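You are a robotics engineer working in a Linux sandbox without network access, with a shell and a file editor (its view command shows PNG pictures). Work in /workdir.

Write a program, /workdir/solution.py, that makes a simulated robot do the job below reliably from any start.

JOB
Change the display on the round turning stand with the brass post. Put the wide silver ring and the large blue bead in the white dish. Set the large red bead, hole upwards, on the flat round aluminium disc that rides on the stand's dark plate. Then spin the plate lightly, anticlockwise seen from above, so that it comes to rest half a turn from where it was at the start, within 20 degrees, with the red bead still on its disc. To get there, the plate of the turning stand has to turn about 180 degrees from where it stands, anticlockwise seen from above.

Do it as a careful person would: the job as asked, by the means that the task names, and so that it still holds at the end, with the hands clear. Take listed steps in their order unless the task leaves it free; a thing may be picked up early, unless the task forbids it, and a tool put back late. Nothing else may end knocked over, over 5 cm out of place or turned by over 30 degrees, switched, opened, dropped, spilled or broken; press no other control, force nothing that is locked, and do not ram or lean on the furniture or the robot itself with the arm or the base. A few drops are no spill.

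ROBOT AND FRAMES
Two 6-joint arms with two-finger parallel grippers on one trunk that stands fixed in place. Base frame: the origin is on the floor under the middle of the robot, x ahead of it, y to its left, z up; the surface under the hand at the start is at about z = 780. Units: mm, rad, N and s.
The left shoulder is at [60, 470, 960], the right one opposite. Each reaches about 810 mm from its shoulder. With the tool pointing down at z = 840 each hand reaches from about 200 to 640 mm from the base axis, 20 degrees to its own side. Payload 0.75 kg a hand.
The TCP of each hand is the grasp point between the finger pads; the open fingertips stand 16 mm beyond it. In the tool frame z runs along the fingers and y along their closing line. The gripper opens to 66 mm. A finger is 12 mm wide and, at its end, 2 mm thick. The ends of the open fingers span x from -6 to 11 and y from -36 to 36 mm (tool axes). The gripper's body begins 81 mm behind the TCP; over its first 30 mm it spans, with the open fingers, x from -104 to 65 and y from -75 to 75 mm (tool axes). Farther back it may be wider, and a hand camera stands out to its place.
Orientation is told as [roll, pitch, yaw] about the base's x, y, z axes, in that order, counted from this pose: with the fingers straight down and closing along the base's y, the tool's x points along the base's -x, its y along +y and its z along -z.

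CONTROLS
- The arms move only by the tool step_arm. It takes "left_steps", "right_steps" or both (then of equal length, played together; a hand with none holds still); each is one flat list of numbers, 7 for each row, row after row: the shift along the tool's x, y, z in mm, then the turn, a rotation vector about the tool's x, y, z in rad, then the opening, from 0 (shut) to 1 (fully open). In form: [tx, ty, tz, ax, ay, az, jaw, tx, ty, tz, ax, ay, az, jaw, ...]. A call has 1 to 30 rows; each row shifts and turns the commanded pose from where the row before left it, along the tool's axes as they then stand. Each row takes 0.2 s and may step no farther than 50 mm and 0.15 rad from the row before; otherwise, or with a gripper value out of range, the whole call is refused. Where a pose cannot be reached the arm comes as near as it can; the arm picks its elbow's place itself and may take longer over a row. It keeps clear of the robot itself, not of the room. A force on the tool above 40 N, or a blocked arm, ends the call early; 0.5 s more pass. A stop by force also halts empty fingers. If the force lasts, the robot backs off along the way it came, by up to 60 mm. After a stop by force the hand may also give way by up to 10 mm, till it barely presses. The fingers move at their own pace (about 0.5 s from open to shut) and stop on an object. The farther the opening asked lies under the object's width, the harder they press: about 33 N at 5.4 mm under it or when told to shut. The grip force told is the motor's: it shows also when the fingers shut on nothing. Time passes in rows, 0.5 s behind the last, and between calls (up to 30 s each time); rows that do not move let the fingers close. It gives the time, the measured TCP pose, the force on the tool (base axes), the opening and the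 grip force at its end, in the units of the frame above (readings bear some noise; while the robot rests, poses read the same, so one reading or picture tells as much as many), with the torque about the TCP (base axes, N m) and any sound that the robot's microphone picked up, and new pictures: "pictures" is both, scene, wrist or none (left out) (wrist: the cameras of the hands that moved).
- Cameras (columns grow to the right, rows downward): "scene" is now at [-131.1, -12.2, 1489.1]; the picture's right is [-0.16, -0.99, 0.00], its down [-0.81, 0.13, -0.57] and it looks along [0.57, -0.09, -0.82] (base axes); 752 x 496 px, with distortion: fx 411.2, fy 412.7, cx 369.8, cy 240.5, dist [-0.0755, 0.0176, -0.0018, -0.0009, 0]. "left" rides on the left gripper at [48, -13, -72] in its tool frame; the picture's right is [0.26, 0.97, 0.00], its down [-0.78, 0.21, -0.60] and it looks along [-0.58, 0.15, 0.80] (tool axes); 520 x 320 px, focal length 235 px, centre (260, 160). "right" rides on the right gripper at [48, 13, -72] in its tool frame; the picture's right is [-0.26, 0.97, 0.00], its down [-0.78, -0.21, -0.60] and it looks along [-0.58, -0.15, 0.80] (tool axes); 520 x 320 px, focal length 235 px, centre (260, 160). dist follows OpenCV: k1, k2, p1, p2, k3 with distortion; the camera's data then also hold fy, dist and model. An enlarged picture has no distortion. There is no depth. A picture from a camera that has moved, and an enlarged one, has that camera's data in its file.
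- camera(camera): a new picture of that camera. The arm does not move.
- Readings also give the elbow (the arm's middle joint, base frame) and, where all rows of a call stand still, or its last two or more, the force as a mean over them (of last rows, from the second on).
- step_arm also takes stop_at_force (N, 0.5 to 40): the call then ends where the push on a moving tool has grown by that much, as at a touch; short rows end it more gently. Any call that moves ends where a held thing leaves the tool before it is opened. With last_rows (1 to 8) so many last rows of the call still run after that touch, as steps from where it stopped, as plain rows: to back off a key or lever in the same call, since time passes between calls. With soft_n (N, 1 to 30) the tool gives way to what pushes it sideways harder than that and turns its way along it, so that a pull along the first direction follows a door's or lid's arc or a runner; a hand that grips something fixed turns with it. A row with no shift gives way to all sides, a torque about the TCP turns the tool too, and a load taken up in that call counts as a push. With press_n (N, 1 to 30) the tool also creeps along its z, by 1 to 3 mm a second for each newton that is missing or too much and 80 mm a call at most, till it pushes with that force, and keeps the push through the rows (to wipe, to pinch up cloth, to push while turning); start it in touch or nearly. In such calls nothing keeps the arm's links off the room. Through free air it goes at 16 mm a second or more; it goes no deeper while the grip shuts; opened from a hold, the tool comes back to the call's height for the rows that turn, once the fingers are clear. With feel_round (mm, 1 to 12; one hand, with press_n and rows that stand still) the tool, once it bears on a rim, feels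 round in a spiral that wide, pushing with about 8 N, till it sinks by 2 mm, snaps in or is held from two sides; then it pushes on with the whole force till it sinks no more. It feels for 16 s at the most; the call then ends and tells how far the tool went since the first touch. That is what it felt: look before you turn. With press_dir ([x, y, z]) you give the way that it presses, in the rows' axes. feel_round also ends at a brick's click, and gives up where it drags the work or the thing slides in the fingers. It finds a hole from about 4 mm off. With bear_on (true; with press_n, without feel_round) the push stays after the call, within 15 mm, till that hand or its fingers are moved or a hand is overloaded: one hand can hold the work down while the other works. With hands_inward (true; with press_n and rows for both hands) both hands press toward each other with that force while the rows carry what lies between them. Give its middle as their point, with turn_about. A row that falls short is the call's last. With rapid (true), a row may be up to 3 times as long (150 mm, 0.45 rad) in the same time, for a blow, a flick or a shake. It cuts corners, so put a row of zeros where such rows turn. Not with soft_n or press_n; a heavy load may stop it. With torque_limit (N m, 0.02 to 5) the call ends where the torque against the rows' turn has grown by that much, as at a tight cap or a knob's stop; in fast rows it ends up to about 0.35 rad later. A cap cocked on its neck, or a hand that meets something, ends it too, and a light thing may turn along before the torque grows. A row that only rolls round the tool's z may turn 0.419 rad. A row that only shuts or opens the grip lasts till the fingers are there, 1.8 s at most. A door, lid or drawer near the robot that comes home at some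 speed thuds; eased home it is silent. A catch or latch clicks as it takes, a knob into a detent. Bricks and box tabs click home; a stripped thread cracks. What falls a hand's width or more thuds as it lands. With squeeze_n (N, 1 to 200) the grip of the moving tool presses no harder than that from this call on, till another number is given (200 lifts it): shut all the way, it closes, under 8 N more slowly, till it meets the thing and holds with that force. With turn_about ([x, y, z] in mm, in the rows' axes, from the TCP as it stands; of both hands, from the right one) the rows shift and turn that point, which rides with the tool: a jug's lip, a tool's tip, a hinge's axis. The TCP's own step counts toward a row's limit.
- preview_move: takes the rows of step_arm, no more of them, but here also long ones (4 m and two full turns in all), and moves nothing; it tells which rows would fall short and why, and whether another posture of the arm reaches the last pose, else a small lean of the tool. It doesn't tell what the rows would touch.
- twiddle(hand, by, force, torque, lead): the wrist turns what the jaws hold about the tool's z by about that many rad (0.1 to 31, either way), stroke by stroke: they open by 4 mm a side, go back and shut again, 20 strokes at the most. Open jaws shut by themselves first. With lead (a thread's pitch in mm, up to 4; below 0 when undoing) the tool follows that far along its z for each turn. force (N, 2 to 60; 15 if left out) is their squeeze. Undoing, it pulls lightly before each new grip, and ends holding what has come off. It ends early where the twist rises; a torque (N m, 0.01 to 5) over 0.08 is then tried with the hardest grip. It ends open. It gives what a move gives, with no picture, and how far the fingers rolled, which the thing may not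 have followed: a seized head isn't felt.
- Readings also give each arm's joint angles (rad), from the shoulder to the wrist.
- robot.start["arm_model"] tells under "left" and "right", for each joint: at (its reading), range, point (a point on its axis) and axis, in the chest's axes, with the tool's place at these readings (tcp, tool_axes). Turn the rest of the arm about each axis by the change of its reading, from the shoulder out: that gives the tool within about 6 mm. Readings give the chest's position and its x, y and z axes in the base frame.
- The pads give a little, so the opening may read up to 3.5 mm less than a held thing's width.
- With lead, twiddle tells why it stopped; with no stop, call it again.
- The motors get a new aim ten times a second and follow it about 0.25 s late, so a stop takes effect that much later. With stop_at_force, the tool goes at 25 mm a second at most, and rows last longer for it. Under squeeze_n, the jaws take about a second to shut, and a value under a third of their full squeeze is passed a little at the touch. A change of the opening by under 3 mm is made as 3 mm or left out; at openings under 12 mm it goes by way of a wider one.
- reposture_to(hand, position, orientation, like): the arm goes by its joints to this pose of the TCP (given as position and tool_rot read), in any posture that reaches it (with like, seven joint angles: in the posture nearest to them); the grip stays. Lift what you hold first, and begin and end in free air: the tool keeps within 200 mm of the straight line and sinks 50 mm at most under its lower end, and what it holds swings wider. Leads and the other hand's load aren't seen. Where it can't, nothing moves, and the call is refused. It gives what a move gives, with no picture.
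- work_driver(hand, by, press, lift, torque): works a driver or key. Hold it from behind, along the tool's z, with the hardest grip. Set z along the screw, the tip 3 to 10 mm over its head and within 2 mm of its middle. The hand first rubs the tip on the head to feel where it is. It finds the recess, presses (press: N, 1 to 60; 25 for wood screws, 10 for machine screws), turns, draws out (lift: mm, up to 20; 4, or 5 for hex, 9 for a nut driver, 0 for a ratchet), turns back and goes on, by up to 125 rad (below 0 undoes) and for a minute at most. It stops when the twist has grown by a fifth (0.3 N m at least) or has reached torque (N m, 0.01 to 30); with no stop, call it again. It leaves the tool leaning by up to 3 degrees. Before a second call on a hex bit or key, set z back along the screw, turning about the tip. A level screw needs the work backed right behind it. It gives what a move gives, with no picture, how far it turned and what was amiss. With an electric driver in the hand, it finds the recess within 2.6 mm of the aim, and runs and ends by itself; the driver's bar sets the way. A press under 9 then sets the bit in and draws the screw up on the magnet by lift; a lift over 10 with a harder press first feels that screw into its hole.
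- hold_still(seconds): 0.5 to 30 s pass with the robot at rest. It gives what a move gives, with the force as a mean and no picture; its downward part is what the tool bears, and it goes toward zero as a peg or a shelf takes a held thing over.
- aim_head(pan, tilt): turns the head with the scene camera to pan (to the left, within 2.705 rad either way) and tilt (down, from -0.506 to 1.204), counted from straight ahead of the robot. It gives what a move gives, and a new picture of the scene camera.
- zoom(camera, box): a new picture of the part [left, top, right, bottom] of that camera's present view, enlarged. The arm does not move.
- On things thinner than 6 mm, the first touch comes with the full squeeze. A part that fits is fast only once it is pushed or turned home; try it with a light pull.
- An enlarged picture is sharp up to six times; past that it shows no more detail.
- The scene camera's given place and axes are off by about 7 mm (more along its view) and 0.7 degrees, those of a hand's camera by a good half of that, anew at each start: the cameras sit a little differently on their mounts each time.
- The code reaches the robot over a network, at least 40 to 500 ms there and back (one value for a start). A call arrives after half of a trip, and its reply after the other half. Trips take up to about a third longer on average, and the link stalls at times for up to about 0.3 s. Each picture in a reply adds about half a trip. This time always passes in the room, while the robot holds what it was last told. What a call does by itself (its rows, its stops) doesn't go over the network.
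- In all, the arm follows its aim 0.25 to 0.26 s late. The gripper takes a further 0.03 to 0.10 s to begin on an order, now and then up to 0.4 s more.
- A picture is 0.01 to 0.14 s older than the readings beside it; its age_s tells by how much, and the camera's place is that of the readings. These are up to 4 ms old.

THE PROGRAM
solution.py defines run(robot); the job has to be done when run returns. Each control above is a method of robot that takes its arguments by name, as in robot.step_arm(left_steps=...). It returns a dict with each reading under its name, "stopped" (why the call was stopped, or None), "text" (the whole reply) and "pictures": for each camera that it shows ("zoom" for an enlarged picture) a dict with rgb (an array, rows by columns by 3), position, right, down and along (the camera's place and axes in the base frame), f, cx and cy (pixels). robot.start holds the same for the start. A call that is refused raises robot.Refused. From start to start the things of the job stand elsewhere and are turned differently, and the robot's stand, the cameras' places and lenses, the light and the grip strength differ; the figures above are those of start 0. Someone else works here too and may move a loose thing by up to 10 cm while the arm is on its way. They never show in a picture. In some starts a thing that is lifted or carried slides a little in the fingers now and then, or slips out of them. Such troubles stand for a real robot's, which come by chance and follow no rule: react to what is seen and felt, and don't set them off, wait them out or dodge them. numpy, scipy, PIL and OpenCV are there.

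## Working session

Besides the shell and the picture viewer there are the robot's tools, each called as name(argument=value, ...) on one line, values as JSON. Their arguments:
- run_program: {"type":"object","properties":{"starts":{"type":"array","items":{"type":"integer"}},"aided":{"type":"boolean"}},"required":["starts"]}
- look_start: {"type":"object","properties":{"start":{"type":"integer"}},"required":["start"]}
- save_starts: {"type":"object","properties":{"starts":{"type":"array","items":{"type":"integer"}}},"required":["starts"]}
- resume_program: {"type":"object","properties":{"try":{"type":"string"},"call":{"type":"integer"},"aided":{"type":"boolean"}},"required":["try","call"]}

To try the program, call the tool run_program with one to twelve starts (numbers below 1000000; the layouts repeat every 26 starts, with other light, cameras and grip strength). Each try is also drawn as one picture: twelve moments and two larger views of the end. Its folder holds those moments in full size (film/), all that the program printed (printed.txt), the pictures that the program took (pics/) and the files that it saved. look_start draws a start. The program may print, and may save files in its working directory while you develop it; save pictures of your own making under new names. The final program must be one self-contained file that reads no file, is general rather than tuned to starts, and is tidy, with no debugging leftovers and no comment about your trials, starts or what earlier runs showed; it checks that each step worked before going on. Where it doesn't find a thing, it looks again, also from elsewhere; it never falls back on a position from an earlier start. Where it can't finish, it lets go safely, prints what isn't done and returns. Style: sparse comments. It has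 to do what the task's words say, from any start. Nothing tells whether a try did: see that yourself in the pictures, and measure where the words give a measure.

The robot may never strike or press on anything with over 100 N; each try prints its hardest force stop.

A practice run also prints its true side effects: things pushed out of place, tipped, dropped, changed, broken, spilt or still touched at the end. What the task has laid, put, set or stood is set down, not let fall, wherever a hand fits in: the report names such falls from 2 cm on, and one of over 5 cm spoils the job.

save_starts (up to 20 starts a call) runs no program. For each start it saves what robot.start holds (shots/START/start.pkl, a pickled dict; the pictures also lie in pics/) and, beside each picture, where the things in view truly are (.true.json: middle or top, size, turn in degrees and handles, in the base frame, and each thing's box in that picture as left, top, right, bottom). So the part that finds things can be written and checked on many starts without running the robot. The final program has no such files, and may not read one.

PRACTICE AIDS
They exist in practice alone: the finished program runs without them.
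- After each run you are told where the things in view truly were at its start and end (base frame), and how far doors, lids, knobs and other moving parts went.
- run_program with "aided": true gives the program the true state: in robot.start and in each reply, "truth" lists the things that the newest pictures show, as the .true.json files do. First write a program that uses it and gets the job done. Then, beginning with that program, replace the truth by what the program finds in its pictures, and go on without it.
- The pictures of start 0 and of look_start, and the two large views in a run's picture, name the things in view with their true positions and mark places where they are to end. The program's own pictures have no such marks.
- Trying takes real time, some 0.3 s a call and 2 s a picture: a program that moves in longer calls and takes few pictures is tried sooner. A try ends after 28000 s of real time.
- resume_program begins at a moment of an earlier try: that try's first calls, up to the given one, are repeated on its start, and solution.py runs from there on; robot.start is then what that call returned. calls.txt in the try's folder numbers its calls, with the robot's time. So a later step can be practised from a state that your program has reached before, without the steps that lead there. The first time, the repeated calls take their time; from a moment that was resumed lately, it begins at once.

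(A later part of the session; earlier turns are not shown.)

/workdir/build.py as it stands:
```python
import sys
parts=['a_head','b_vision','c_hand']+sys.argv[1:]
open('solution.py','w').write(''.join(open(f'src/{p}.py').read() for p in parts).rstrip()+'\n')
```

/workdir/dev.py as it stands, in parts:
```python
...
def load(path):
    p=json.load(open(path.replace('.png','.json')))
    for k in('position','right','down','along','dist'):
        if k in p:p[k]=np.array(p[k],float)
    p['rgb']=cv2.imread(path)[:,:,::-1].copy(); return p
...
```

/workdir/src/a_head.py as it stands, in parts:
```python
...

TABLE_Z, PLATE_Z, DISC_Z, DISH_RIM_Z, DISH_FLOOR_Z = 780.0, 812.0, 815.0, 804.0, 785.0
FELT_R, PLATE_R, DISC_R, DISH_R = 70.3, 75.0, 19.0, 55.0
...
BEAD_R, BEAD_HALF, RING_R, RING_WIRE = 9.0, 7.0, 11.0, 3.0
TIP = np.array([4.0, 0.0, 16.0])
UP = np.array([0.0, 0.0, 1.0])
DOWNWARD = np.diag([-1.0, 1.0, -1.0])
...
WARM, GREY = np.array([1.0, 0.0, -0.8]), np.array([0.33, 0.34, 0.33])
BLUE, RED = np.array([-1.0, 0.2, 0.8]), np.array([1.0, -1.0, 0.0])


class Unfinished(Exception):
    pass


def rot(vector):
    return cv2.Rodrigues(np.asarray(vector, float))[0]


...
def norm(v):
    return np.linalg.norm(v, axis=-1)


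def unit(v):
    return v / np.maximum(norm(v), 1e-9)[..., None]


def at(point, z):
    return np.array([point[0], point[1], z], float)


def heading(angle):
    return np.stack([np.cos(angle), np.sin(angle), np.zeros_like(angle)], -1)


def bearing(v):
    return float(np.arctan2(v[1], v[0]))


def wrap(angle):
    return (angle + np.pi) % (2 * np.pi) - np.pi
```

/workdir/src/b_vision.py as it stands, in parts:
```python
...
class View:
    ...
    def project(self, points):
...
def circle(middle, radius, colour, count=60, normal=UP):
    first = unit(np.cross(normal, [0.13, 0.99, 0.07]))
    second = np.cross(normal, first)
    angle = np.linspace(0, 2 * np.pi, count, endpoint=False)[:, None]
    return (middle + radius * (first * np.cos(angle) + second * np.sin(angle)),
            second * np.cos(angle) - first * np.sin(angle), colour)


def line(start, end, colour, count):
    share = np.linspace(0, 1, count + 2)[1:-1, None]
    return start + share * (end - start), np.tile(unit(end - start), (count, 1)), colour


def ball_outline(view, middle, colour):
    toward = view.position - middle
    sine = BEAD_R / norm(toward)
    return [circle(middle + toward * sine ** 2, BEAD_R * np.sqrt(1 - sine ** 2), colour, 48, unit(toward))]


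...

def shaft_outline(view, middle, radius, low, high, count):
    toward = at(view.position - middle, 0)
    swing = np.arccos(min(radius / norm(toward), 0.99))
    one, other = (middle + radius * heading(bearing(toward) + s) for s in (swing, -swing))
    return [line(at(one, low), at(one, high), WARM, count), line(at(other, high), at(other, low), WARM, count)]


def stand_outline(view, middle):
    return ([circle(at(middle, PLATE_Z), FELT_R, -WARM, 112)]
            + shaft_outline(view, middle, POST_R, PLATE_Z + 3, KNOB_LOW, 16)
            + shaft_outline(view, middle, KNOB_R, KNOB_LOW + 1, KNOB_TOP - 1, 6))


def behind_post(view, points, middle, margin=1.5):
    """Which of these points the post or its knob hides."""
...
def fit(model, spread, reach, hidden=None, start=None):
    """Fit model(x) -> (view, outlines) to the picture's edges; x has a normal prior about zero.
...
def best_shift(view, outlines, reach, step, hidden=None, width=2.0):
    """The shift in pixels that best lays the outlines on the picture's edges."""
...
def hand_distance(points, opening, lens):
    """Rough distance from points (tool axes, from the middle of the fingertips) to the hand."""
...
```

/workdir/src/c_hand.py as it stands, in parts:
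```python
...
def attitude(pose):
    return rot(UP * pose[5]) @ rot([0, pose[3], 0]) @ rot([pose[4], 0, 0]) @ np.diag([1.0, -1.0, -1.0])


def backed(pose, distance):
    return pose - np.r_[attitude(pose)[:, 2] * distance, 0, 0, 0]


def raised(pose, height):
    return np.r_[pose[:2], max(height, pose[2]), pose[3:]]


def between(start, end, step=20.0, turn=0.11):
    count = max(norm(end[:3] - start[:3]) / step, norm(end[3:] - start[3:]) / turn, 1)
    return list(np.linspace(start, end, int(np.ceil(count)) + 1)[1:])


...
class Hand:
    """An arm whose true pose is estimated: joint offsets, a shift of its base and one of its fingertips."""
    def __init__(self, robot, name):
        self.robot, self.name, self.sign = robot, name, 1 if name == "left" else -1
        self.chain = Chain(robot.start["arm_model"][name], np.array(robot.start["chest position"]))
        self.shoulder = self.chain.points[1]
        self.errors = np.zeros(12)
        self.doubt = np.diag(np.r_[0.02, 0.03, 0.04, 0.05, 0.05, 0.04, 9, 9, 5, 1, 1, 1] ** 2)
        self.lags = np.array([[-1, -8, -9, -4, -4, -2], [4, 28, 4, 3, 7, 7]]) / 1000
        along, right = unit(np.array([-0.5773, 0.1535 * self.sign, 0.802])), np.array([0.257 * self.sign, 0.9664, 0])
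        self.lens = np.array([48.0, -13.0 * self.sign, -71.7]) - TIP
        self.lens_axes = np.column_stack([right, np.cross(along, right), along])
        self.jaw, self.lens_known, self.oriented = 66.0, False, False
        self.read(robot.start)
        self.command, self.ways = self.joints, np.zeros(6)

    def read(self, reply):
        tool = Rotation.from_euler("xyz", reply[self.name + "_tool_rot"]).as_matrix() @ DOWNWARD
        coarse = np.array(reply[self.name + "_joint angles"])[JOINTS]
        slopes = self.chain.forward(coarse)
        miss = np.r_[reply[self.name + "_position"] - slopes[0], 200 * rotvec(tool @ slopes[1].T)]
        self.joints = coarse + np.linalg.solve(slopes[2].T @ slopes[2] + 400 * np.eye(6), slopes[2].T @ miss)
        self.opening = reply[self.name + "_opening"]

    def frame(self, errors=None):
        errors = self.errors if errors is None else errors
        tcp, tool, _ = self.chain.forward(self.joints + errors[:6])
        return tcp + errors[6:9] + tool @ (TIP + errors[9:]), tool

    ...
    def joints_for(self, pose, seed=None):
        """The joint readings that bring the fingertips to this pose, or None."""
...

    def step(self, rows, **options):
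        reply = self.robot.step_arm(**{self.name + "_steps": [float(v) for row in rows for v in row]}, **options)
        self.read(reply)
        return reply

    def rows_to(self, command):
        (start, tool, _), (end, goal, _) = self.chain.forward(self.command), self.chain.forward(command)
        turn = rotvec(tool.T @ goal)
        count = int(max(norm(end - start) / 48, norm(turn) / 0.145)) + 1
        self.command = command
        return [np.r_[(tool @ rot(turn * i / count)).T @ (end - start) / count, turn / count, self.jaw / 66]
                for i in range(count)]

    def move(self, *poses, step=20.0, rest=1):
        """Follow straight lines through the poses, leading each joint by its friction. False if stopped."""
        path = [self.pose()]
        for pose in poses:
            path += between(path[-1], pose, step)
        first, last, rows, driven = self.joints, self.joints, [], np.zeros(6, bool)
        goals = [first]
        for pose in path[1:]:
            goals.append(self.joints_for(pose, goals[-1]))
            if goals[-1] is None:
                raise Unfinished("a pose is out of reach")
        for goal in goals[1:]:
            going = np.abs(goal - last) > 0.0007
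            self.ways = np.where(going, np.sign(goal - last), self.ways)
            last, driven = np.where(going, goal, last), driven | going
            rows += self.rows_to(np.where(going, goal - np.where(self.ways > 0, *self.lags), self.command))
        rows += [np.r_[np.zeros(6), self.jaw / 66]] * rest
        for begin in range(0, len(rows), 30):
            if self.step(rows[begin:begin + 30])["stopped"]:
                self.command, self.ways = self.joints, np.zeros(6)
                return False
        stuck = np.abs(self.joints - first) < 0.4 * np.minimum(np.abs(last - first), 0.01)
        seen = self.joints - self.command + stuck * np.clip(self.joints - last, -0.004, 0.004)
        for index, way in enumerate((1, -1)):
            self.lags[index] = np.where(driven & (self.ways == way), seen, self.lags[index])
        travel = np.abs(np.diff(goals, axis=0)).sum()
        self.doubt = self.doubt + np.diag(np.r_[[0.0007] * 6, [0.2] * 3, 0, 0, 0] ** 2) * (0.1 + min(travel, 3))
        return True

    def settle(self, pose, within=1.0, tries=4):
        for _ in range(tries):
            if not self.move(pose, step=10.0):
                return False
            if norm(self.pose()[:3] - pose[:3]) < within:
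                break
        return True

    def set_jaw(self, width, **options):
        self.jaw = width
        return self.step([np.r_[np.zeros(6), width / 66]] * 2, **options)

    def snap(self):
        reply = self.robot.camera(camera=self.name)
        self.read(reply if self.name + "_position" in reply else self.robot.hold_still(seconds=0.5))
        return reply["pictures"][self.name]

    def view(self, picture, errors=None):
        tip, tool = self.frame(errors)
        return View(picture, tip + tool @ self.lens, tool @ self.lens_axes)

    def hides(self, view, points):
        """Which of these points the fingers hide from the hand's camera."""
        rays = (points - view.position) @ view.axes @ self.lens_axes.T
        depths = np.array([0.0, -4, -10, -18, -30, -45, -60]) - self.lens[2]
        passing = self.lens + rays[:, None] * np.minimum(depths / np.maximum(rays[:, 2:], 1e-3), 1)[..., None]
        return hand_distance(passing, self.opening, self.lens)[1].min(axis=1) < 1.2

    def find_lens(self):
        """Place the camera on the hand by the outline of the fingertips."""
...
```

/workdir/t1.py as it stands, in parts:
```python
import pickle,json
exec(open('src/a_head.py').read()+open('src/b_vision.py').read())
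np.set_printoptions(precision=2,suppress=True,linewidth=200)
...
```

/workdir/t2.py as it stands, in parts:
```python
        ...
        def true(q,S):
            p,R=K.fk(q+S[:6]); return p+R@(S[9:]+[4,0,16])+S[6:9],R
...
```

```bash
cd /workdir; python - <<'EOF'
s=open('src/c_hand.py').read()
a=s.index('    def move(self'); b=s.index('    def settle(')
s=s[:a]+'''    def move(self, *poses, step=20.0, **options):
        """Follow straight lines through the poses, leading each joint by its friction. Returns the reply."""
        path, goals = [self.pose()], [self.joints]
        for pose in poses:
            path += between(path[-1], pose, step)
        for pose in path[1:]:
            goals.append(self.joints_for(pose, goals[-1]))
            if goals[-1] is None:
                raise Unfinished("a pose is out of reach")
        last, ways, rows = self.joints, np.zeros(6), []
        for goal in goals[1:]:
            going = np.abs(goal - last) > 0.0012
            ways, last = np.where(going, np.sign(goal - last), ways), np.where(going, goal, last)
            rows += self.rows_to(last - self.sag + ways * self.slack)
        rows += [np.r_[np.zeros(6), self.jaw / 66]] * 2 + self.rows_to(last - self.sag)
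        for begin in range(0, len(rows), 30):
            reply = self.step(rows[begin:begin + 30], **(options if begin + 30 >= len(rows) else {}))
            if reply["stopped"]:
                self.command = self.joints
                return reply
        miss = np.clip(self.joints - last, -0.01, 0.01) * np.abs(ways)
        self.sag = self.sag + miss * [0.2, 0.45, 0.25, 0.15, 0.15, 0.15]
        self.slack = self.slack - miss * ways * [0.05, 0.35, 0.1, 0.02, 0.02, 0.02]
        travel = np.abs(np.diff(goals, axis=0)).sum()
        self.doubt = self.doubt + np.diag(np.r_[[0.0007] * 6, [0.2] * 3, 0, 0, 0] ** 2) * (0.1 + min(travel, 3))
        return reply

'''+s[b:]
s=s.replace("""        self.lags = np.array([[-1, -8, -9, -4, -4, -2], [4, 28, 4, 3, 7, 7]]) / 1000
""","""        self.sag, self.slack = np.array([0, 3, 1, 1, 2, 0]) / 1000, np.array([3, 18, 6, 3, 4, 4]) / 1000
""").replace("self.command, self.ways = self.joints, np.zeros(6)\n\n    def read","self.command = self.joints\n\n    def read")
s=s.replace("""            if not self.move(pose, step=10.0):
                return False""","""            if self.move(pose, step=10.0)["stopped"]:
                return False""")
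open('src/c_hand.py','w').write(s)
EOF
cat > src/x_knob.py <<'EOF'

def look(hand,C,first=False):
    pic=hand.snap(); L=np.linalg.cholesky(hand.doubt)
    hid=lambda v,P: hand.hides(v,P)|behind_post(v,P,C)
    def model(x): u=hand.view(pic,hand.errors+L@x); return u,stand_outline(u,C)
    v=hand.view(pic); sh=best_shift(v,stand_outline(v,C)[:1],45 if first else 16,2,hid,2.5)
    G=np.stack([(hand.view(pic,hand.errors+L[:,k]*.01).project(C)-v.project(C))/.01 for k in range(12)],1)
    x,cov,n=fit(model,np.ones(12),8,hid,G.T@np.linalg.solve(G@G.T+np.eye(2),sh))
    a=hand.pose(); hand.errors=hand.errors+L@x; hand.doubt=L@cov@L.T
def plate(r): return [t['now'] for t in r['truth'] if t['name'].startswith('plate')]
def red(r): return [(t['name'][:10],t['centre']) for t in r['truth'] if t['name'][:7] in('large b','alumini','turning')]
def run(robot):
    np.set_printoptions(precision=1,suppress=True,linewidth=200)
    T={t['name']:np.array(t['centre']) for t in robot.start['truth']}; C=at(T['plate of the turning stand'],812)
    H=[Hand(robot,n) for n in('left','right')]
    for h in H: h.move(np.array([280,h.sign*340,960,0.3,0,np.pi]))
    h=H[1];h.find_lens()
    for k,(d,side,pitch) in enumerate([((-30,-50,150),4.3,0.1),((-20,-10,130),3.3,0.1),((0,0,112),3.14,0)]):
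        p=np.r_[C+d,pitch,0,side]; h.move(p); print('err',(h.pose()-p)[:3],h.sag*1000,h.slack*1000); look(h,C,k==0)
    def grip(side):
        p=np.r_[C+[0,0,112]+4*heading(np.array(side)),0,0,side]; h.set_jaw(44); h.move(p)
        for z in(108,92,78):
            p[2]=812+z
            for i in range(3):
                h.move(p,step=10); print('  err',z,(h.pose()-p)[:3],h.sag*1000,h.slack*1000)
                if norm((h.pose()-p)[:3])<1:break
            if z==108: look(h,C)
        r=h.set_jaw(0,squeeze_n=10,pictures='wrist'); print('G',r['right_opening'],r['right_finger_force'],plate(r),r['stopped'])
        return p
    def watch():
        for i in range(2):
            r=robot.hold_still(seconds=0.5); print('S   ',r['clock'],plate(r))
    for ws,n in (([.45]*5,3),([.3,.6,.6,.6,.6],3),([.4,.8,.8,.8,.4],3),([.5,1,1,.7],2)):
        p=grip(1.6)
        rows=[[0,0,0,0,0,-w,0 if i<n else 44/66] for i,w in enumerate(ws)]
        t0=robot.hold_still(seconds=0.5)['clock']
        try:
            r=h.step(rows,rapid=True,pictures='wrist'); h.jaw=44; h.command=h.command+[0,0,0,0,0,-sum(ws)]
            print('S spin',ws,t0,r['clock'],plate(r),r['stopped'],(h.joints-h.command)*1000,red(r)); watch()
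        except robot.Refused as e: print('S',e); h.set_jaw(44)
        p=h.pose();p[2]+=35;h.move(p)
EOF
python build.py x_knob
```

```text
(no output)
```

run_program(starts=[0], aided=true)

```text
start 0: the program ran to its end; ended at 108 s after 76 calls; force stops 0; side effects: none; picture: runs/009_start0/film.png
truly, at the start (base frame, mm): wide silver ring middle [397.0, 33.0, 815.0], turned 145.0 degrees; trinket dish middle [385.0, 229.0, 792.0], turned -16.0 degrees; large blue ceramic bead middle [416.0, -17.0, 819.0], turned -19.0 degrees; large red ceramic bead middle [308.0, -96.0, 787.0], turned 121.0 degrees; aluminium pendant blank middle [321.0, 24.0, 813.0], turned 33.0 degrees; plate of the turning stand middle [360.0, 0.0, 813.0], turned to -0.0 degrees (shut 0.0, open 360.0); turning display stand middle [360.0, 0.0, 790.0], turned -90.0 degrees; start key of the UV lamp middle [565.0, 125.0, 869.0], slid to -0.0 (shut 0.0, open 2.0); tray of the UV lamp middle [565.0, 165.0, 802.0], slid to 0.0 (shut 0.0, open 92.0); UV resin lamp middle [595.0, 165.0, 824.0], turned -90.0 degrees; mould of pink resin gel middle [505.0, 300.0, 788.0], turned -90.0 degrees; silver flower link middle [559.0, -202.0, 789.0], turned -114.0 degrees; silver flower link middle [558.0, -215.0, 787.0], turned -48.0 degrees; spool of rust brown waxed thread middle [610.0, -255.0, 805.0], turned -90.0 degrees; bead box middle [630.0, -300.0, 805.0], turned -90.0 degrees; lever of the embossing press middle [577.0, 452.0, 1015.0], turned to -0.0 degrees (shut 0.0, open 76.0)
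truly, at the end (base frame, mm): wide silver ring middle [345.0, 47.0, 815.0], turned -148.0 degrees; trinket dish middle [385.0, 229.0, 792.0], turned -16.0 degrees; large blue ceramic bead middle [398.0, 44.0, 819.0], turned 47.0 degrees; large red ceramic bead middle [308.0, -96.0, 787.0], turned 121.0 degrees; aluminium pendant blank middle [322.0, -26.0, 813.0], turned 99.0 degrees; plate of the turning stand middle [360.0, 0.0, 813.0], turned to 66.3 degrees (shut 0.0, open 360.0); turning display stand middle [360.0, 0.0, 790.0], turned -90.0 degrees; start key of the UV lamp middle [565.0, 125.0, 869.0], slid to -0.0 (shut 0.0, open 2.0); tray of the UV lamp middle [565.0, 165.0, 802.0], slid to 0.0 (shut 0.0, open 92.0); mould of pink resin gel middle [505.0, 300.0, 788.0], turned -90.0 degrees; UV resin lamp middle [595.0, 165.0, 824.0], turned -90.0 degrees; silver flower link middle [559.0, -202.0, 789.0], turned -114.0 degrees; lever of the embossing press middle [577.0, 452.0, 1015.0], turned to -0.0 degrees (shut 0.0, open 76.0); ram of the press middle [575.0, 490.0, 927.0], slid to -0.0 (shut 0.0, open 40.0); silver moon charm middle [569.0, -260.0, 790.0], turned -125.0 degrees; silver moon charm middle [570.0, -261.0, 788.0], turned 28.0 degrees
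truly, parts that move: plate of the turning stand turns from 0 (shut) to 360 (open) degrees: -0 at the start, -0.4 to 66.9 on the way, 66.3 at the end; start key of the UV lamp slides from 0 (shut) to 2 (open) mm: -0 at the start, -0 to -0 on the way, -0 at the end; tray of the UV lamp slides from 0 (shut) to 92 (open) mm: 0 at the start, 0 to 0 on the way, 0 at the end; lever of the embossing press turns from 0 (shut) to 76 (open) degrees: -0 at the start, -0 to -0 on the way, -0 at the end; ram of the press slides from 0 (shut) to 40 (open) mm: -0 at the start, -0 to -0 on the way, -0 at the end
0.4] [ 2.6 16.1  3.3  2.9  3.5  3.8]
  err 92 [ 1.1 -0.1  1.1] [ 0.2 11.3 -3.6 -3.2  3.1  0.9] [ 2.6 16.1  3.6  3.1  3.5  3.9]
  err 92 [-0.9  0.2  1.3] [ 0.2 11.3 -3.8 -3.1  3.1  0.1] [ 2.6 16.1  3.7  3.1  3.5  3.8]
  err 78 [-0.8  0.2  2.8] [ 0.2  9.  -3.8 -3.1  3.5  0.4] [ 2.6 17.9  3.7  3.1  3.6  3.8]
  err 78 [0.3 0.6 0. ] [ 0.2  9.3 -3.8 -3.1  3.2  0.2] [ 2.6 17.7  3.7  3.1  3.5  3.7]
G 23.7 9.4 [-0.4] None
S spin [0.45, 0.45, 0.45, 0.45, 0.45] 42.1 43.9 [66.9] None [ 0.1  9.5 -7.  -4.2  5.9  3.7] [('large blue', [398.0, 45.0, 819.0]), ('aluminium ', [323.0, -27.0, 813.0]), ('turning di', [360.0, 0.0, 790.0])]
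S    45.0 [66.9]
S    46.0 [66.9]
  err 108 [-0.1 -0.6 -5.5] [ 0.4 14.5 -1.6 -3.4  2.7  0.3] [ 2.6 21.8  2.6  3.1  3.5  3.7]
  err 108 [ 0.5 -0.2  2.5] [ 0.4 12.2 -1.4 -3.4  2.6 -0.1] [ 2.6 20.   2.7  3.1  3.5  3.7]
  err 108 [ 0.6 -0.1 -1.3] [ 0.4 13.7 -1.4 -3.4  2.6  0.3] [ 2.6 18.9  2.7  3.1  3.5  3.6]
  err 92 [ 0.2  0.4 -3.4] [ 0.4 14.6  0.1 -3.5  1.2 -0. ] [ 2.6 19.7  2.1  3.1  3.3  3.6]
  err 92 [-0.5 -0.3 -0.6] [ 0.4 15.7 -0.6 -3.5  1.9  0.3] [ 2.6 20.5  1.8  3.1  3.2  3.5]
  err 78 [-0.   0.3  0.3] [ 0.4 17.3 -2.5 -3.5  2.9  0.7] [ 2.6 19.3  2.6  3.1  3.3  3.6]
G 23.5 9.9 [66.6] None
S row 2 steps farther than a row can; nothing moved
  err 108 [0.4 0.4 0.2] [ 0.4 16.4 -2.2 -3.4  2.7  1.2] [ 2.6 18.6  2.4  3.1  3.2  3.4]
  err 92 [ 0.1  0.9 -1.3] [ 0.4 16.4 -2.  -3.4  1.9  1.4] [ 2.6 18.6  2.3  3.1  3.1  3.4]
  err 92 [-0.   0.8 -1.3] [ 0.4 16.9 -2.  -3.4  1.   0.9] [ 2.6 19.   2.3  3.1  3.2  3.4]
  err 92 [-0.8 -0.8  1.4] [ 0.4 16.9 -3.3 -3.4  2.5  1.3] [ 2.6 19.   1.8  3.1  3.   3.3]
  err 78 [-1.   0.6  2.8] [ 0.4 15.3 -4.  -2.9  3.1  1. ] [ 2.6 20.2  2.1  3.   3.1  3.3]
  err 78 [-0.5  0.4 -0.9] [ 0.4 16.1 -4.1 -3.   3.1  1.5] [ 2.6 19.5  2.1  3.   3.1  3.2]
  err 78 [0.2 0.4 0.7] [ 0.7 15.1 -4.1 -3.   3.1  2.1] [ 2.7 18.8  2.1  3.   3.1  3.3]
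G 23.5 8.6 [66.3] None
S row 2 steps farther than a row can; nothing moved
  err 108 [-0.1  0.4  2. ] [ 1.  16.1 -7.  -2.9  4.9  3. ] [ 2.8 19.7  1.3  3.   2.9  3.4]
  err 108 [-0.9 -0.1  0.2] [ 1.  16.1 -7.1 -2.9  5.4  2.7] [ 2.8 19.7  1.4  3.   3.   3.3]
  err 92 [ 0.  -0.  -0.7] [ 1.  16.1 -5.9 -2.9  4.7  2.1] [ 2.8 19.7  0.9  3.   2.9  3.4]
  err 78 [0.6 0.7 3.1] [ 1.  13.8 -6.2 -2.9  4.5  2.7] [ 2.8 21.5  1.   3.   2.8  3.3]
  err 78 [-0.1 -0.1 -0.4] [ 1.  13.9 -6.2 -2.9  4.3  2.4] [ 2.8 21.4  1.   3.   2.9  3.3]
G 23.5 9.2 [66.3] None
S row 1 steps farther than a row can; nothing moved
```

```bash
cd /workdir; python - <<'EOF'
s=open('src/x_knob.py').read()
a=s.index('    for ws,n in (')
s=s[:a]+'''    p=grip(1.6)
    def show(tag,r,last=[0]):
        now=plate(r)[0]; print('S',tag,'t',r['clock'],'turned',round((now-last[0]+180)%360-180,1),r['stopped'],r['right_opening']); last[0]=now
    for ws,n in (([.2]*5+[0]*3,7),([.45]*3,1),([.45]*4,2),([.45]*5,3),([.45]*7,5),([0,0,.45,.45,.45],3),([0,0,0,.45,.45],3),([.45]*3+[0]*2,3),([.45]*3+[0]*3,4),([.45]*4,3),
                 ([.1]*5,3),([.2]*5,3),([.3]*5,3),([.45]*5,3),([.45]*5,3)):
        rows=[[0,0,0,0,0,-w,0 if i<n else 44/66] for i,w in enumerate(ws)]
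        t0=h.set_jaw(0)['clock']
        r=h.step(rows,rapid=True,pictures='wrist'); show((ws,n,t0),r)
        k=8; r=h.step([[0,0,0,0,0,0,44/66]]*2+[[0,0,0,0,0,sum(ws)/k,44/66]]*k,pictures='wrist'); show('   back',r)
        h.set_jaw(0)
'''
s=s.replace("print('  err',z,(h.pose()-p)[:3],h.sag*1000,h.slack*1000)","pass")
open('src/x_knob.py','w').write(s)
EOF
python build.py x_knob
```

```text
(no output)
```

run_program(starts=[0], aided=true)

```text
start 0: the program ran to its end; ended at 155 s after 84 calls; force stops 0; side effects: stand plate is still touched; picture: runs/010_start0/film.png
truly, at the start (base frame, mm): wide silver ring middle [397.0, 33.0, 815.0], turned 145.0 degrees; trinket dish middle [385.0, 229.0, 792.0], turned -16.0 degrees; large blue ceramic bead middle [416.0, -17.0, 819.0], turned -19.0 degrees; large red ceramic bead middle [308.0, -96.0, 787.0], turned 121.0 degrees; aluminium pendant blank middle [321.0, 24.0, 813.0], turned 33.0 degrees; plate of the turning stand middle [360.0, 0.0, 813.0], turned to -0.0 degrees (shut 0.0, open 360.0); turning display stand middle [360.0, 0.0, 790.0], turned -90.0 degrees; start key of the UV lamp middle [565.0, 125.0, 869.0], slid to -0.0 (shut 0.0, open 2.0); tray of the UV lamp middle [565.0, 165.0, 802.0], slid to 0.0 (shut 0.0, open 92.0); UV resin lamp middle [595.0, 165.0, 824.0], turned -90.0 degrees; mould of pink resin gel middle [505.0, 300.0, 788.0], turned -90.0 degrees; silver flower link middle [559.0, -202.0, 789.0], turned -114.0 degrees; silver flower link middle [558.0, -215.0, 787.0], turned -48.0 degrees; spool of rust brown waxed thread middle [610.0, -255.0, 805.0], turned -90.0 degrees; bead box middle [630.0, -300.0, 805.0], turned -90.0 degrees;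 lever of the embossing press middle [577.0, 452.0, 1015.0], turned to -0.0 degrees (shut 0.0, open 76.0)
truly, at the end (base frame, mm): wide silver ring middle [377.0, 46.0, 815.0], turned 175.0 degrees; trinket dish middle [385.0, 229.0, 792.0], turned -16.0 degrees; large blue ceramic bead middle [418.0, 12.0, 819.0], turned 10.0 degrees; large red ceramic bead middle [308.0, -96.0, 787.0], turned 121.0 degrees; aluminium pendant blank middle [315.0, 1.0, 813.0], turned 62.0 degrees; plate of the turning stand middle [361.0, -1.0, 813.0], turned to 749.3 degrees (shut 0.0, open 360.0); turning display stand middle [361.0, -1.0, 790.0], turned -90.0 degrees; start key of the UV lamp middle [565.0, 125.0, 869.0], slid to -0.0 (shut 0.0, open 2.0); tray of the UV lamp middle [565.0, 165.0, 802.0], slid to 0.0 (shut 0.0, open 92.0); UV resin lamp middle [595.0, 165.0, 824.0], turned -90.0 degrees; mould of pink resin gel middle [505.0, 300.0, 788.0], turned -90.0 degrees; silver flower link middle [559.0, -202.0, 789.0], turned -114.0 degrees; lever of the embossing press middle [577.0, 452.0, 1015.0], turned to -0.0 degrees (shut 0.0, open 76.0); silver moon charm middle [557.0, -253.0, 787.0], turned -40.0 degrees; ram of the press middle [575.0, 490.0, 927.0], slid to -0.0 (shut 0.0, open 40.0); silver moon charm middle [569.0, -260.0, 790.0], turned -125.0 degrees
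truly, parts that move: plate of the turning stand turns from 0 (shut) to 360 (open) degrees: -0 at the start, -0.8 to 749.6 on the way, 749.3 at the end; start key of the UV lamp slides from 0 (shut) to 2 (open) mm: -0 at the start, -0 to -0 on the way, -0 at the end; tray of the UV lamp slides from 0 (shut) to 92 (open) mm: 0 at the start, 0 to 0 on the way, 0 at the end; lever of the embossing press turns from 0 (shut) to 76 (open) degrees: -0 at the start, -0 to -0 on the way, -0 at the end; ram of the press slides from 0 (shut) to 40 (open) mm: -0 at the start, -0 to -0 on the way, -0 at the end
err [-0.2 -0.5 -0.7] [-0.9  0.6  0.2  2.   2.1 -2. ] [ 2.8 12.9  5.2  3.2  3.7  3.7]
err [ 0.1 -0.2 -1.5] [-0.4  3.9 -1.8  0.9  3.4 -1.8] [ 2.6 10.3  4.4  3.   3.5  3.7]
err [-0.2  0.   1.6] [-0.   2.4 -1.5  0.4  3.4 -1.3] [ 2.7 11.5  4.6  3.1  3.5  3.6]
G 23.7 9.8 [-0.7] None
S ([0.2, 0.2, 0.2, 0.2, 0.2, 0, 0, 0], 7, 39.6) t 42.0 turned 56.6 None 43.5
S    back t 44.5 turned 0.0 None 43.5
S ([0.45, 0.45, 0.45], 1, 47.9) t 49.2 turned 16.4 None 43.7
S    back t 51.7 turned 0.0 None 43.7
S ([0.45, 0.45, 0.45, 0.45], 2, 55.1) t 56.5 turned 47.7 None 43.7
S    back t 59.2 turned 0.0 None 43.7
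S ([0.45, 0.45, 0.45, 0.45, 0.45], 3, 62.8) t 64.3 turned 69.8 None 44.5
S    back t 66.9 turned 0.0 None 44.5
S ([0.45, 0.45, 0.45, 0.45, 0.45, 0.45, 0.45], 5, 70.5) t 72.5 turned 120.5 None 44.5
S    back t 75.0 turned 0.0 None 44.5
S ([0, 0, 0.45, 0.45, 0.45], 3, 78.4) t 80.0 turned 12.9 None 43.7
S    back t 82.7 turned 0.0 None 43.7
S ([0, 0, 0, 0.45, 0.45], 3, 86.0) t 87.6 turned 0.0 None 43.5
S    back t 90.2 turned 0.0 None 43.5
S ([0.45, 0.45, 0.45, 0, 0], 3, 93.6) t 95.3 turned 70.7 None 43.5
S    back t 98.0 turned 0.0 None 43.5
S ([0.45, 0.45, 0.45, 0, 0, 0], 4, 101.6) t 103.5 turned 75.2 None 43.5
S    back t 106.3 turned 0.0 None 43.5
S ([0.45, 0.45, 0.45, 0.45], 3, 109.7) t 111.6 turned 70.3 None 43.7
S    back t 114.2 turned 0.0 None 43.7
S ([0.1, 0.1, 0.1, 0.1, 0.1], 3, 117.7) t 119.3 turned 12.2 None 43.5
S    back t 121.9 turned 0.0 None 43.5
S ([0.2, 0.2, 0.2, 0.2, 0.2], 3, 125.4) t 127.0 turned 26.4 None 44.5
S    back t 129.7 turned 0.0 None 44.5
S ([0.3, 0.3, 0.3, 0.3, 0.3], 3, 133.0) t 134.6 turned 41.5 None 43.5
S    back t 137.2 turned 0.0 None 43.5
S ([0.45, 0.45, 0.45, 0.45, 0.45], 3, 140.6) t 142.1 turned 66.2 None 43.5
S    back t 144.7 turned 0.0 None 43.5
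S ([0.45, 0.45, 0.45, 0.45, 0.45], 3, 148.1) t 149.8 turned 63.2 None 43.7
S    back t 152.4 turned 0.0 None 43.7
```

```bash
cd /workdir; grep '^S' runs/010_start0/printed.txt
```

```text
S ([0.2, 0.2, 0.2, 0.2, 0.2, 0, 0, 0], 7, 39.6) t 42.0 turned 56.6 None 43.5
S    back t 44.5 turned 0.0 None 43.5
S ([0.45, 0.45, 0.45], 1, 47.9) t 49.2 turned 16.4 None 43.7
S    back t 51.7 turned 0.0 None 43.7
S ([0.45, 0.45, 0.45, 0.45], 2, 55.1) t 56.5 turned 47.7 None 43.7
S    back t 59.2 turned 0.0 None 43.7
S ([0.45, 0.45, 0.45, 0.45, 0.45], 3, 62.8) t 64.3 turned 69.8 None 44.5
S    back t 66.9 turned 0.0 None 44.5
S ([0.45, 0.45, 0.45, 0.45, 0.45, 0.45, 0.45], 5, 70.5) t 72.5 turned 120.5 None 44.5
S    back t 75.0 turned 0.0 None 44.5
S ([0, 0, 0.45, 0.45, 0.45], 3, 78.4) t 80.0 turned 12.9 None 43.7
S    back t 82.7 turned 0.0 None 43.7
S ([0, 0, 0, 0.45, 0.45], 3, 86.0) t 87.6 turned 0.0 None 43.5
S    back t 90.2 turned 0.0 None 43.5
S ([0.45, 0.45, 0.45, 0, 0], 3, 93.6) t 95.3 turned 70.7 None 43.5
S    back t 98.0 turned 0.0 None 43.5
S ([0.45, 0.45, 0.45, 0, 0, 0], 4, 101.6) t 103.5 turned 75.2 None 43.5
S    back t 106.3 turned 0.0 None 43.5
S ([0.45, 0.45, 0.45, 0.45], 3, 109.7) t 111.6 turned 70.3 None 43.7
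S    back t 114.2 turned 0.0 None 43.7
S ([0.1, 0.1, 0.1, 0.1, 0.1], 3, 117.7) t 119.3 turned 12.2 None 43.5
S    back t 121.9 turned 0.0 None 43.5
S ([0.2, 0.2, 0.2, 0.2, 0.2], 3, 125.4) t 127.0 turned 26.4 None 44.5
S    back t 129.7 turned 0.0 None 44.5
S ([0.3, 0.3, 0.3, 0.3, 0.3], 3, 133.0) t 134.6 turned 41.5 None 43.5
S    back t 137.2 turned 0.0 None 43.5
S ([0.45, 0.45, 0.45, 0.45, 0.45], 3, 140.6) t 142.1 turned 66.2 None 43.5
S    back t 144.7 turned 0.0 None 43.5
S ([0.45, 0.45, 0.45, 0.45, 0.45], 3, 148.1) t 149.8 turned 63.2 None 43.7
S    back t 152.4 turned 0.0 None 43.7
```

```bash
cd /workdir; python - <<'EOF'
s=open('src/a_head.py').read()
a=s.index('TABLE_Z,'); b=s.index('TIP = ')
s=s[:a]+'''TABLE_Z, PLATE_Z, DISH_RIM_Z, DISH_FLOOR_Z, DISH_FLOOR_R = 780.0, 812.0, 804.0, 785.0, 32.0
FELT_R, POST_R, KNOB_R, KNOB_LOW, KNOB_TOP = 70.3, 5.0, 12.0, 881.0, 905.0
RADIUS = {"stand": 75.0, "dish": 55.0, "disc": 19.0, "ring": 14.0, "blue": 9.0, "red": 9.0}
HALF = {"disc": 1.5, "ring": 3.0, "blue": 7.0, "red": 7.0}
WORDS = {"stand": "the turning stand", "dish": "the white dish", "disc": "the aluminium disc",
         "ring": "the silver ring", "blue": "the blue bead", "red": "the red bead"}
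CLUTTER_X, CLUTTER_Z = 512.0, 872.0

'''+s[b:]
s=s.replace('''def unit(v):''','''def apart(a, b):
    return norm(a[..., :2] - b[..., :2])


def unit(v):''')
s=s.replace('''class Unfinished(Exception):
    pass
''','''class Unfinished(Exception):
    """The job cannot go on."""


class Setback(Exception):
    """A step went wrong; look again and repeat it."""
''')
open('src/a_head.py','w').write(s)

s=open('src/b_vision.py').read()
a=s.index('def ball_outline'); b=s.index('def shaft_outline')
s=s[:a]+'''def bead_outline(view, middle, colour):
    toward = view.position - middle
    sine = RADIUS["red"] / norm(toward)
    points, tangents, _ = circle(toward * sine ** 2, RADIUS["red"] * np.sqrt(1 - sine ** 2), colour, 48, unit(toward))
    points[:, 2] = np.clip(points[:, 2], -HALF["red"] - 0.3, HALF["red"] + 0.3)
    return [(middle + points, tangents, colour)]


def ring_outline(view, middle, colour):
    core, tangents, _ = circle(middle, RADIUS["ring"] - HALF["ring"], colour, 40)
    across = HALF["ring"] * unit(np.cross(tangents, view.position - core))
    return [(core + across, tangents, colour), (core - across, -tangents, colour)]


'''+s[b:]
open('src/b_vision.py','w').write(s)

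s=open('src/c_hand.py').read()
s=s.replace('''def between(''','''def lifted(pose, distance):
    return pose + np.r_[UP * distance, 0, 0, 0]


def between(''')
s=s.replace("self.jaw, self.lens_known, self.oriented = 66.0, False, False","self.jaw, self.held, self.lens_known, self.oriented = 66.0, None, False, False")
s=s.replace('''    def step(self''','''    def home_side(self, point):
        return bearing(self.shoulder - point) % (2 * np.pi)

    def stretch(self, pose):
        return norm(backed(pose, WRIST_BACK)[:3] - self.errors[6:9] - self.shoulder)

    def step(self''')
s=s.replace('def move(self, *poses, step=20.0, **options):','def move(self, *poses, step=20.0, free=True):')
s=s.replace('''leading each joint by its friction. Returns the reply."""''','''leading each joint by its friction."""''')
s=s.replace('''raise Unfinished("a pose is out of reach")''','''raise Setback("a pose is out of reach")''')
s=s.replace('''            reply = self.step(rows[begin:begin + 30], **(options if begin + 30 >= len(rows) else {}))
            if reply["stopped"]:
                self.command = self.joints
                return reply
        miss = np.clip(self.joints - last, -0.01, 0.01) * np.abs(ways)
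''','''            self.step(rows[begin:begin + 30])
        miss = np.clip(self.joints - last, -0.01, 0.01) * np.abs(ways) * free
''').replace('''(0.1 + min(travel, 3))
        return reply
''','''(0.1 + min(travel, 3))
''')
s=s.replace('''        self.read(reply)
        return reply

    def rows_to''','''        self.read(reply)
        if reply["stopped"]:
            self.command = self.joints - self.sag
            raise Setback("a move was stopped: %s" % reply["stopped"])
        return reply

    def rows_to''')
a=s.index('    def settle('); b=s.index('    def view(')
s=s[:a]+'''    def settle(self, pose, within=1.2):
        for _ in range(4):
            self.move(pose, step=10.0)
            if norm(self.pose()[:3] - pose[:3]) < within:
                break

    def lower(self, pose):
        """Go down until something bears the hand; returns how far above the pose that is."""
        for depth in (7, 12, 17):
            self.move(lifted(pose, -depth), step=6.0, free=False)
            height = self.pose()[2] - pose[2]
            if height + depth > 5:
                return height
        raise Setback("nothing bears the hand")

    def correct_height(self, change):
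        slopes = np.array([self.frame(self.errors + 1e-4 * e)[0][2] - self.frame()[0][2] for e in np.eye(12)]) / 1e-4
        gain = self.doubt @ slopes / (slopes @ self.doubt @ slopes + 0.5)
        self.errors, self.doubt = self.errors + gain * change, self.doubt - np.outer(gain, slopes @ self.doubt)

    def wait(self, rows, **options):
        return self.step([np.r_[np.zeros(6), self.jaw / 66]] * rows, **options)

    def set_jaw(self, width, **options):
        self.jaw = width
        return self.wait(2, **options)

    def snap(self):
        return self.wait(1, pictures="wrist")["pictures"][self.name]

'''+s[b:]
s=s.replace('''        return hand_distance(passing, self.opening, self.lens)[1].min(axis=1) < 1.2
''','''        hidden = hand_distance(passing, self.opening, self.lens)[1].min(axis=1) < 1.2
        if self.held:
            hidden |= norm(np.cross(unit(rays), [0, 0, -3] - self.lens)) < RADIUS[self.held] + 3
        return hidden
''')
open('src/c_hand.py','w').write(s)
s=open('src/a_head.py').read()
s=s.replace('TIP = np.array([4.0, 0.0, 16.0])\n','TIP, TIP_HALF, WRIST_BACK, REACH = np.array([4.0, 0.0, 16.0]), 5.08, 216.0, 578.0\n')
open('src/a_head.py','w').write(s)
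EOF
cat > src/d_bench.py <<'EOF'

# ---------------------------------------------------------------- the bench and the things on it

class Bench:
    """Where the things are: the middles of the small ones, of the plate's top and of the dish's rim."""

    def __init__(self, robot):
        self.robot, self.places = robot, {}

    def near(self, points, name, reach):
        return apart(points, self.places[name]) < reach if name in self.places else np.zeros(points.shape[:-1], bool)

    def resting(self, name, points):
        """The middle of this thing if it lay over these points."""
        if name not in HALF:
            height = np.full(points.shape[:-1], PLATE_Z if name == "stand" else DISH_RIM_Z)
        else:
            height = np.where(self.near(points, "stand", RADIUS["stand"]), PLATE_Z, TABLE_Z)
            height = np.where(self.near(points, "dish", RADIUS["dish"] - 5), DISH_FLOOR_Z, height)
            height = height + HALF[name] + 2 * HALF["disc"] * (self.near(points, "disc", 17) & (name != "disc"))
        return np.concatenate([points[..., :2], height[..., None]], -1)

    def outline(self, view, name, place):
        if name == "stand":
            return stand_outline(view, place)
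        if name == "dish":
            return [circle(place, RADIUS[name], PALE, 96)]
        if name in ("blue", "red"):
            return bead_outline(view, place, BLUE if name == "blue" else RED)
        colour = GREY if place[2] > PLATE_Z else -GREY if self.near(place, "dish", RADIUS["dish"]) else -WARM
        if name == "ring":
            return ring_outline(view, place, colour)
        return [circle(place + HALF[name] * UP, RADIUS[name], colour, 48)]

    def covered(self, view, points):
        """Which of these points the stand's post or a bead hides."""
        hidden = np.zeros(len(points), bool)
        for name, place in self.places.items():
            if name == "stand":
                hidden |= behind_post(view, points, place)
            elif name in ("blue", "red"):
                rays, toward = points - view.position, place - view.position
                hidden |= ((norm(np.cross(unit(rays), toward)) < RADIUS[name] + 1) & (norm(rays) > norm(toward))
                           & (norm(points - place) > RADIUS[name] + 4))
        return hidden

    def obstacles(self, without=None):
        """Points to keep away from, and by how much."""
        stand, dish = self.places["stand"], self.places["dish"]
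        parts = [(line(stand, at(stand, KNOB_LOW), None, 11)[0], POST_R + 4)]
        parts += [(circle(at(stand, z), KNOB_R, None, 12)[0], 4) for z in (KNOB_LOW, KNOB_TOP - 12, KNOB_TOP)]
        parts += [(circle(at(dish, z), r, None, 48)[0], 2) for z, r in ((DISH_RIM_Z, 54), (DISH_RIM_Z - 9, 45))]
        parts += [(line(np.array([x, -400, z]), np.array([x, 400, z]), None, 50)[0], 4)
                  for x, z in ((CLUTTER_X, 815), (CLUTTER_X + 22, 845), (CLUTTER_X + 22, CLUTTER_Z))]
        parts += [(circle(stand - 12 * UP, r, None, 64)[0], 0) for r in (RADIUS["stand"] + 2, 55)]
        for name, place in self.places.items():
            if name in ("ring", "disc") and name != without:
                parts.append((circle(place, RADIUS[name] - HALF[name], None, 28)[0], HALF[name] + 0.5))
            elif name in HALF and name != without:
                parts.append((place[None], RADIUS[name] + 1))
        return np.concatenate([p for p, _ in parts]), np.concatenate([np.full(len(p), r) for p, r in parts])

EOF
cat > src/e_plan.py <<'EOF'

# ---------------------------------------------------------------- planning

def grip_pose(name, middle, pitch, side):
    """The pose that takes a thing between the fingertips, their lower corners just over its ground."""
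    above = HALF[name] - GAP[name] - TIP_HALF * abs(np.sin(pitch))
    aside = above * np.tan(pitch) + (8 - HALF[name]) * np.sin(pitch)
    return np.r_[middle - above * UP - aside * heading(side), pitch, 0, side]


def room(hand, poses, opening, obstacles):
    """The least room that the hand has in these poses."""
    points, margins = obstacles
    poses = np.array(poses)
    close = apart(points[:, None], poses[:, :3]).min(axis=1) < 170
    if not close.any():
        return 100.0
    local = np.array([(points[close] - pose[:3]) @ attitude(pose) for pose in poses])
    return float((hand_distance(local, opening, hand.lens)[0] - margins[close]).min())


def grips(hand, name, middle, obstacles, pitches, sides=None):
    """For each pitch, the best (merit, pose) that takes or leaves the thing at this place."""
    home, best = hand.home_side(middle), {}
    turns = np.radians(np.arange(-150, 151, 15)) if sides is None else wrap(np.array(sides) - home)
    for pitch, turn in itertools.product(pitches, turns):
        pose = grip_pose(name, middle, pitch, home + turn)
        way = [pose, lifted(pose, 22), backed(pose, 30), backed(pose, APPROACH)]
        stretch = max(hand.stretch(p) for p in way)
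        if stretch > REACH or abs(turn) > 2.7:
            continue
        space = room(hand, way, OPEN[name], obstacles)
        merit = min(space, 7) - 0.4 * abs(turn) - 0.04 * max(stretch - 540, 0) - STEEP[name] * (pitch - 0.1) ** 2
        if space > 0 and merit > best.get(pitch, (-np.inf,))[0] and hand.joints_for(way[-1]) is not None:
            best[pitch] = merit, pose
    return best


def route(hand, start, goal, obstacles, low):
    """Poses that lead round the post from start to goal, not under the height `low` on the way."""
    first, last = raised(start, low), raised(goal, low)
    mean, ways = (first + last) / 2, [[]]
    post = obstacles[0][0]
    for angle, reach, like in itertools.product(np.radians(np.arange(0, 360, 30)), (80, 130), (first, mean, last)):
        ways.append([np.r_[at(post + reach * heading(angle), mean[2]), like[3:]]])
    if not hand.held:
        ways += [[raised(mean, OVER_Z)], [raised(first, OVER_Z), raised(last, OVER_Z)]]
    wanted = min(room(hand, [p], hand.opening, obstacles) for p in (first, last))
    best = -np.inf, None
    for way in ways:
        way = [first] + way + [last]
        poses = [p for a, b in zip(way, way[1:]) for p in between(a, b, 12.0)]
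        if max(hand.stretch(p) for p in poses) < REACH + 12:
            merit = min(room(hand, poses, max(hand.opening, hand.jaw), obstacles), wanted + 1, 14)
            merit -= 0.01 * norm(np.diff(way, axis=0)[:, :3]).sum()
            if merit > best[0]:
                best = merit, way + [goal]
            if len(way) == 2 and merit > min(wanted, 14) - 0.01 * norm(last[:3] - first[:3]) - 0.5:
                break
    if best[1] is None:
        raise Setback("no way is within reach")
    return best[1]

EOF
python - <<'EOF'
s=open('/workdir/src/a_head.py').read()
s=s.replace('''CLUTTER_X, CLUTTER_Z = 512.0, 872.0
''','''CLUTTER_X, CLUTTER_Z = 512.0, 872.0

OPEN = {"ring": 40.0, "blue": 31.0, "red": 31.0}
GAP = {"ring": 0.0, "blue": 1.5, "red": 1.5}
STEEP = {"ring": 14.0, "blue": 6.0, "red": 6.0}
PITCHES = (-0.3, -0.15, 0.0, 0.15, 0.3, 0.45, 0.6, 0.75)
APPROACH, CARRY_Z, OVER_Z = 55.0, 836.0, 935.0
''')
s=s.replace("BLUE, RED = np.array([-1.0, 0.2, 0.8]), np.array([1.0, -1.0, 0.0])","BLUE, RED, PALE = np.array([-1.0, 0.2, 0.8]), np.array([1.0, -1.0, 0.0]), np.array([-0.3, 0.0, 1.0])")
open('/workdir/src/a_head.py','w').write(s)
EOF
cat > t5.py <<'EOF'
import pickle,json,numpy as np,time
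import solution as S
np.set_printoptions(precision=2,suppress=True,linewidth=220)
NAMES={'wide silver ring':'ring','large blue ceramic bead':'blue','large red ceramic bead':'red','aluminium pendant blank':'disc','trinket dish':'dish','plate of the turning stand':'stand'}
class R: pass
def setup(s):
    r=R(); r.start=pickle.load(open(f'shots/{s}/start.pkl','rb')); B=S.Bench(r); T={}
    for c in ['scene','left','right']:
        for t in json.load(open(f'shots/{s}/pics/000_{c}.true.json'))['things']:
            if t['name'] in NAMES: T[NAMES[t['name']]]=np.array(t['centre'])
    for n in ('stand','dish','disc','ring','blue','red'):
        if n in T: B.places[n]=B.resting(n,T[n])
    return B,[S.Hand(r,n) for n in('left','right')]
if __name__=='__main__':
  for s in range(26):
    B,H=setup(s); out=f'{s:2d} '; t=time.time()
    for n in('ring','blue','red'):
        if n not in B.places: out+=' none';continue
        ob=B.obstacles(n if n!='red' else 'disc'); out+=f' | {n}'
        for h in H:
            g=S.grips(h,n,B.places[n],B.obstacles(n),S.PITCHES)
            spots=[B.resting(n,B.places['disc'])] if n=='red' else [B.resting(n,B.places['dish']+14*S.heading(np.array(a))) for a in np.arange(4)*1.57]
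            if n=='red':
                del B.places[n]; ob=B.obstacles('disc')
            best=(-99,None,None)
            for sp in spots:
                p=S.grips(h,n,sp,ob,list(g))
                for k in p:
                    m=min(g[k][0],p[k][0])
                    if m>best[0]: best=(m,k,np.degrees(g[k][1][5]))
            out+=f" {h.name[0]}:"+(f'{best[0]:.1f}@{best[1]}/{best[2]:.0f}' if best[1] is not None else (f'(pick {max(v[0] for v in g.values()):.1f})' if g else '-'))
            if n=='red': B,_=setup(s); B.places.pop('ring',0);B.places.pop('blue',0)
        B.places.pop(n,0)
    print(out,round(time.time()-t,1))
EOF
python build.py d_bench e_plan; python t5.py
```

```text
 0  | ring l:6.1@0.3/83 r:- | blue l:0.9@0.6/66 r:(pick 6.0) | red l:5.2@0.6/159 r:6.3@0.3/236 1.3
 1  | ring l:5.6@0.3/69 r:- | blue l:- r:(pick 2.8) | red l:3.1@0.75/133 r:6.4@0.3/223 1.0
 2  | ring l:6.8@0.15/111 r:- | blue l:5.3@0.45/68 r:-1.4@0.75/278 | red l:4.1@0.6/99 r:6.9@0.15/228 1.5
 3  | ring l:1.6@0.6/63 r:- | blue l:- r:6.1@0.45/259 | red l:- r:6.6@0.15/223 1.1
 4  | ring l:6.7@0.15/82 r:- | blue l:- r:(pick 6.8) | red l:3.0@0.75/109 r:6.9@0.15/227 1.2
 5  | ring l:5.2@0.45/107 r:-0.4@0.15/96 | blue l:- r:6.2@0.3/255 | red l:4.6@0.6/123 r:6.7@0.15/220 1.3
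 6  | ring l:6.5@0.15/68 r:- | blue l:0.3@0.75/180 r:(pick 7.0) | red l:6.0@0.45/106 r:6.3@0.3/242 1.4
 7  | ring l:-6.0@0.75/64 r:4.4@0.45/305 | blue l:- r:5.5@0.6/231 | red l:- r:6.6@0.15/226 1.0
 8  | ring l:5.7@0.3/79 r:- | blue l:- r:4.3@0.6/229 | red l:- r:6.6@0.15/213 1.2
 9  | ring l:5.4@0.3/64 r:- | blue l:- r:(pick 6.8) | red l:4.3@0.6/106 r:6.4@0.3/235 1.1
10  | ring l:6.2@0.3/95 r:- | blue l:- r:5.5@0.45/259 | red l:- r:6.3@0.15/228 1.3
11  | ring l:-1.9@0.45/71 r:- | blue l:7.0@0.15/130 r:(pick 2.6) | red l:4.5@0.45/163 r:6.4@0.3/232 1.2
12  | ring l:6.7@0.15/92 r:(pick 3.3) | blue l:- r:-1.7@0.75/243 | red l:6.0@0.45/106 r:6.8@0.15/243 1.2
13  | ring l:6.2@0.3/123 r:- | blue l:0.9@0.6/50 r:(pick 5.1) | red l:4.1@0.6/98 r:6.8@0.15/229 1.1
14  | ring l:6.2@0.3/114 r:- none | red l:2.9@0.75/133 r:6.7@0.3/225 0.8
15  | ring l:4.6@0.45/67 r:0.5@0.6/293 | blue l:-1.4@0.75/107 r:4.3@0.6/265 | red l:4.3@0.6/109 r:6.8@0.15/232 1.2
16  | ring l:6.0@0.3/119 r:5.4@0.3/129 | blue l:- r:6.2@0.45/239 | red l:- r:6.9@0.15/216 1.2
17  | ring l:6.7@0.15/109 r:(pick -0.1) | blue l:- r:4.7@0.6/228 | red l:3.8@0.75/108 r:6.7@0.15/232 1.3
18  | ring l:4.8@0.3/68 r:(pick -0.1) | blue l:- r:(pick 6.7) | red l:5.0@0.45/130 r:6.6@0.3/232 1.0
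19  | ring l:6.7@0.15/123 r:-7.5@0.75/198 | blue l:0.2@0.75/50 r:-1.3@0.75/278 | red l:5.3@0.45/109 r:6.8@0.15/236 1.3
20  | ring l:1.7@0.6/77 r:4.7@0.15/363 | blue l:6.3@0.45/118 r:6.0@0.3/129 | red l:-0.2@0.75/123 r:6.8@0.15/231 1.5
21  | ring l:6.7@0.15/120 r:(pick 5.2) | blue l:-1.1@0.75/89 r:-3.8@0.75/293 | red l:- r:6.7@0.15/219 1.3
22  | ring l:1.7@0.6/64 r:(pick 4.2) | blue l:- r:-2.2@0.75/217 | red l:- r:6.5@0.15/224 0.9
23  | ring l:6.2@0.3/113 r:- | blue l:0.0@0.75/77 r:3.6@0.6/244 | red l:- r:6.9@0.15/217 1.1
24  | ring l:5.9@0.3/78 r:- | blue l:2.2@0.6/161 r:4.1@0.6/235 | red l:4.6@0.6/107 r:6.5@0.15/235 1.2
25  | ring l:6.2@0.3/127 r:(pick 1.5) | blue l:- r:(pick 5.6) | red l:3.9@0.75/107 r:6.6@0.15/233 1.1
```

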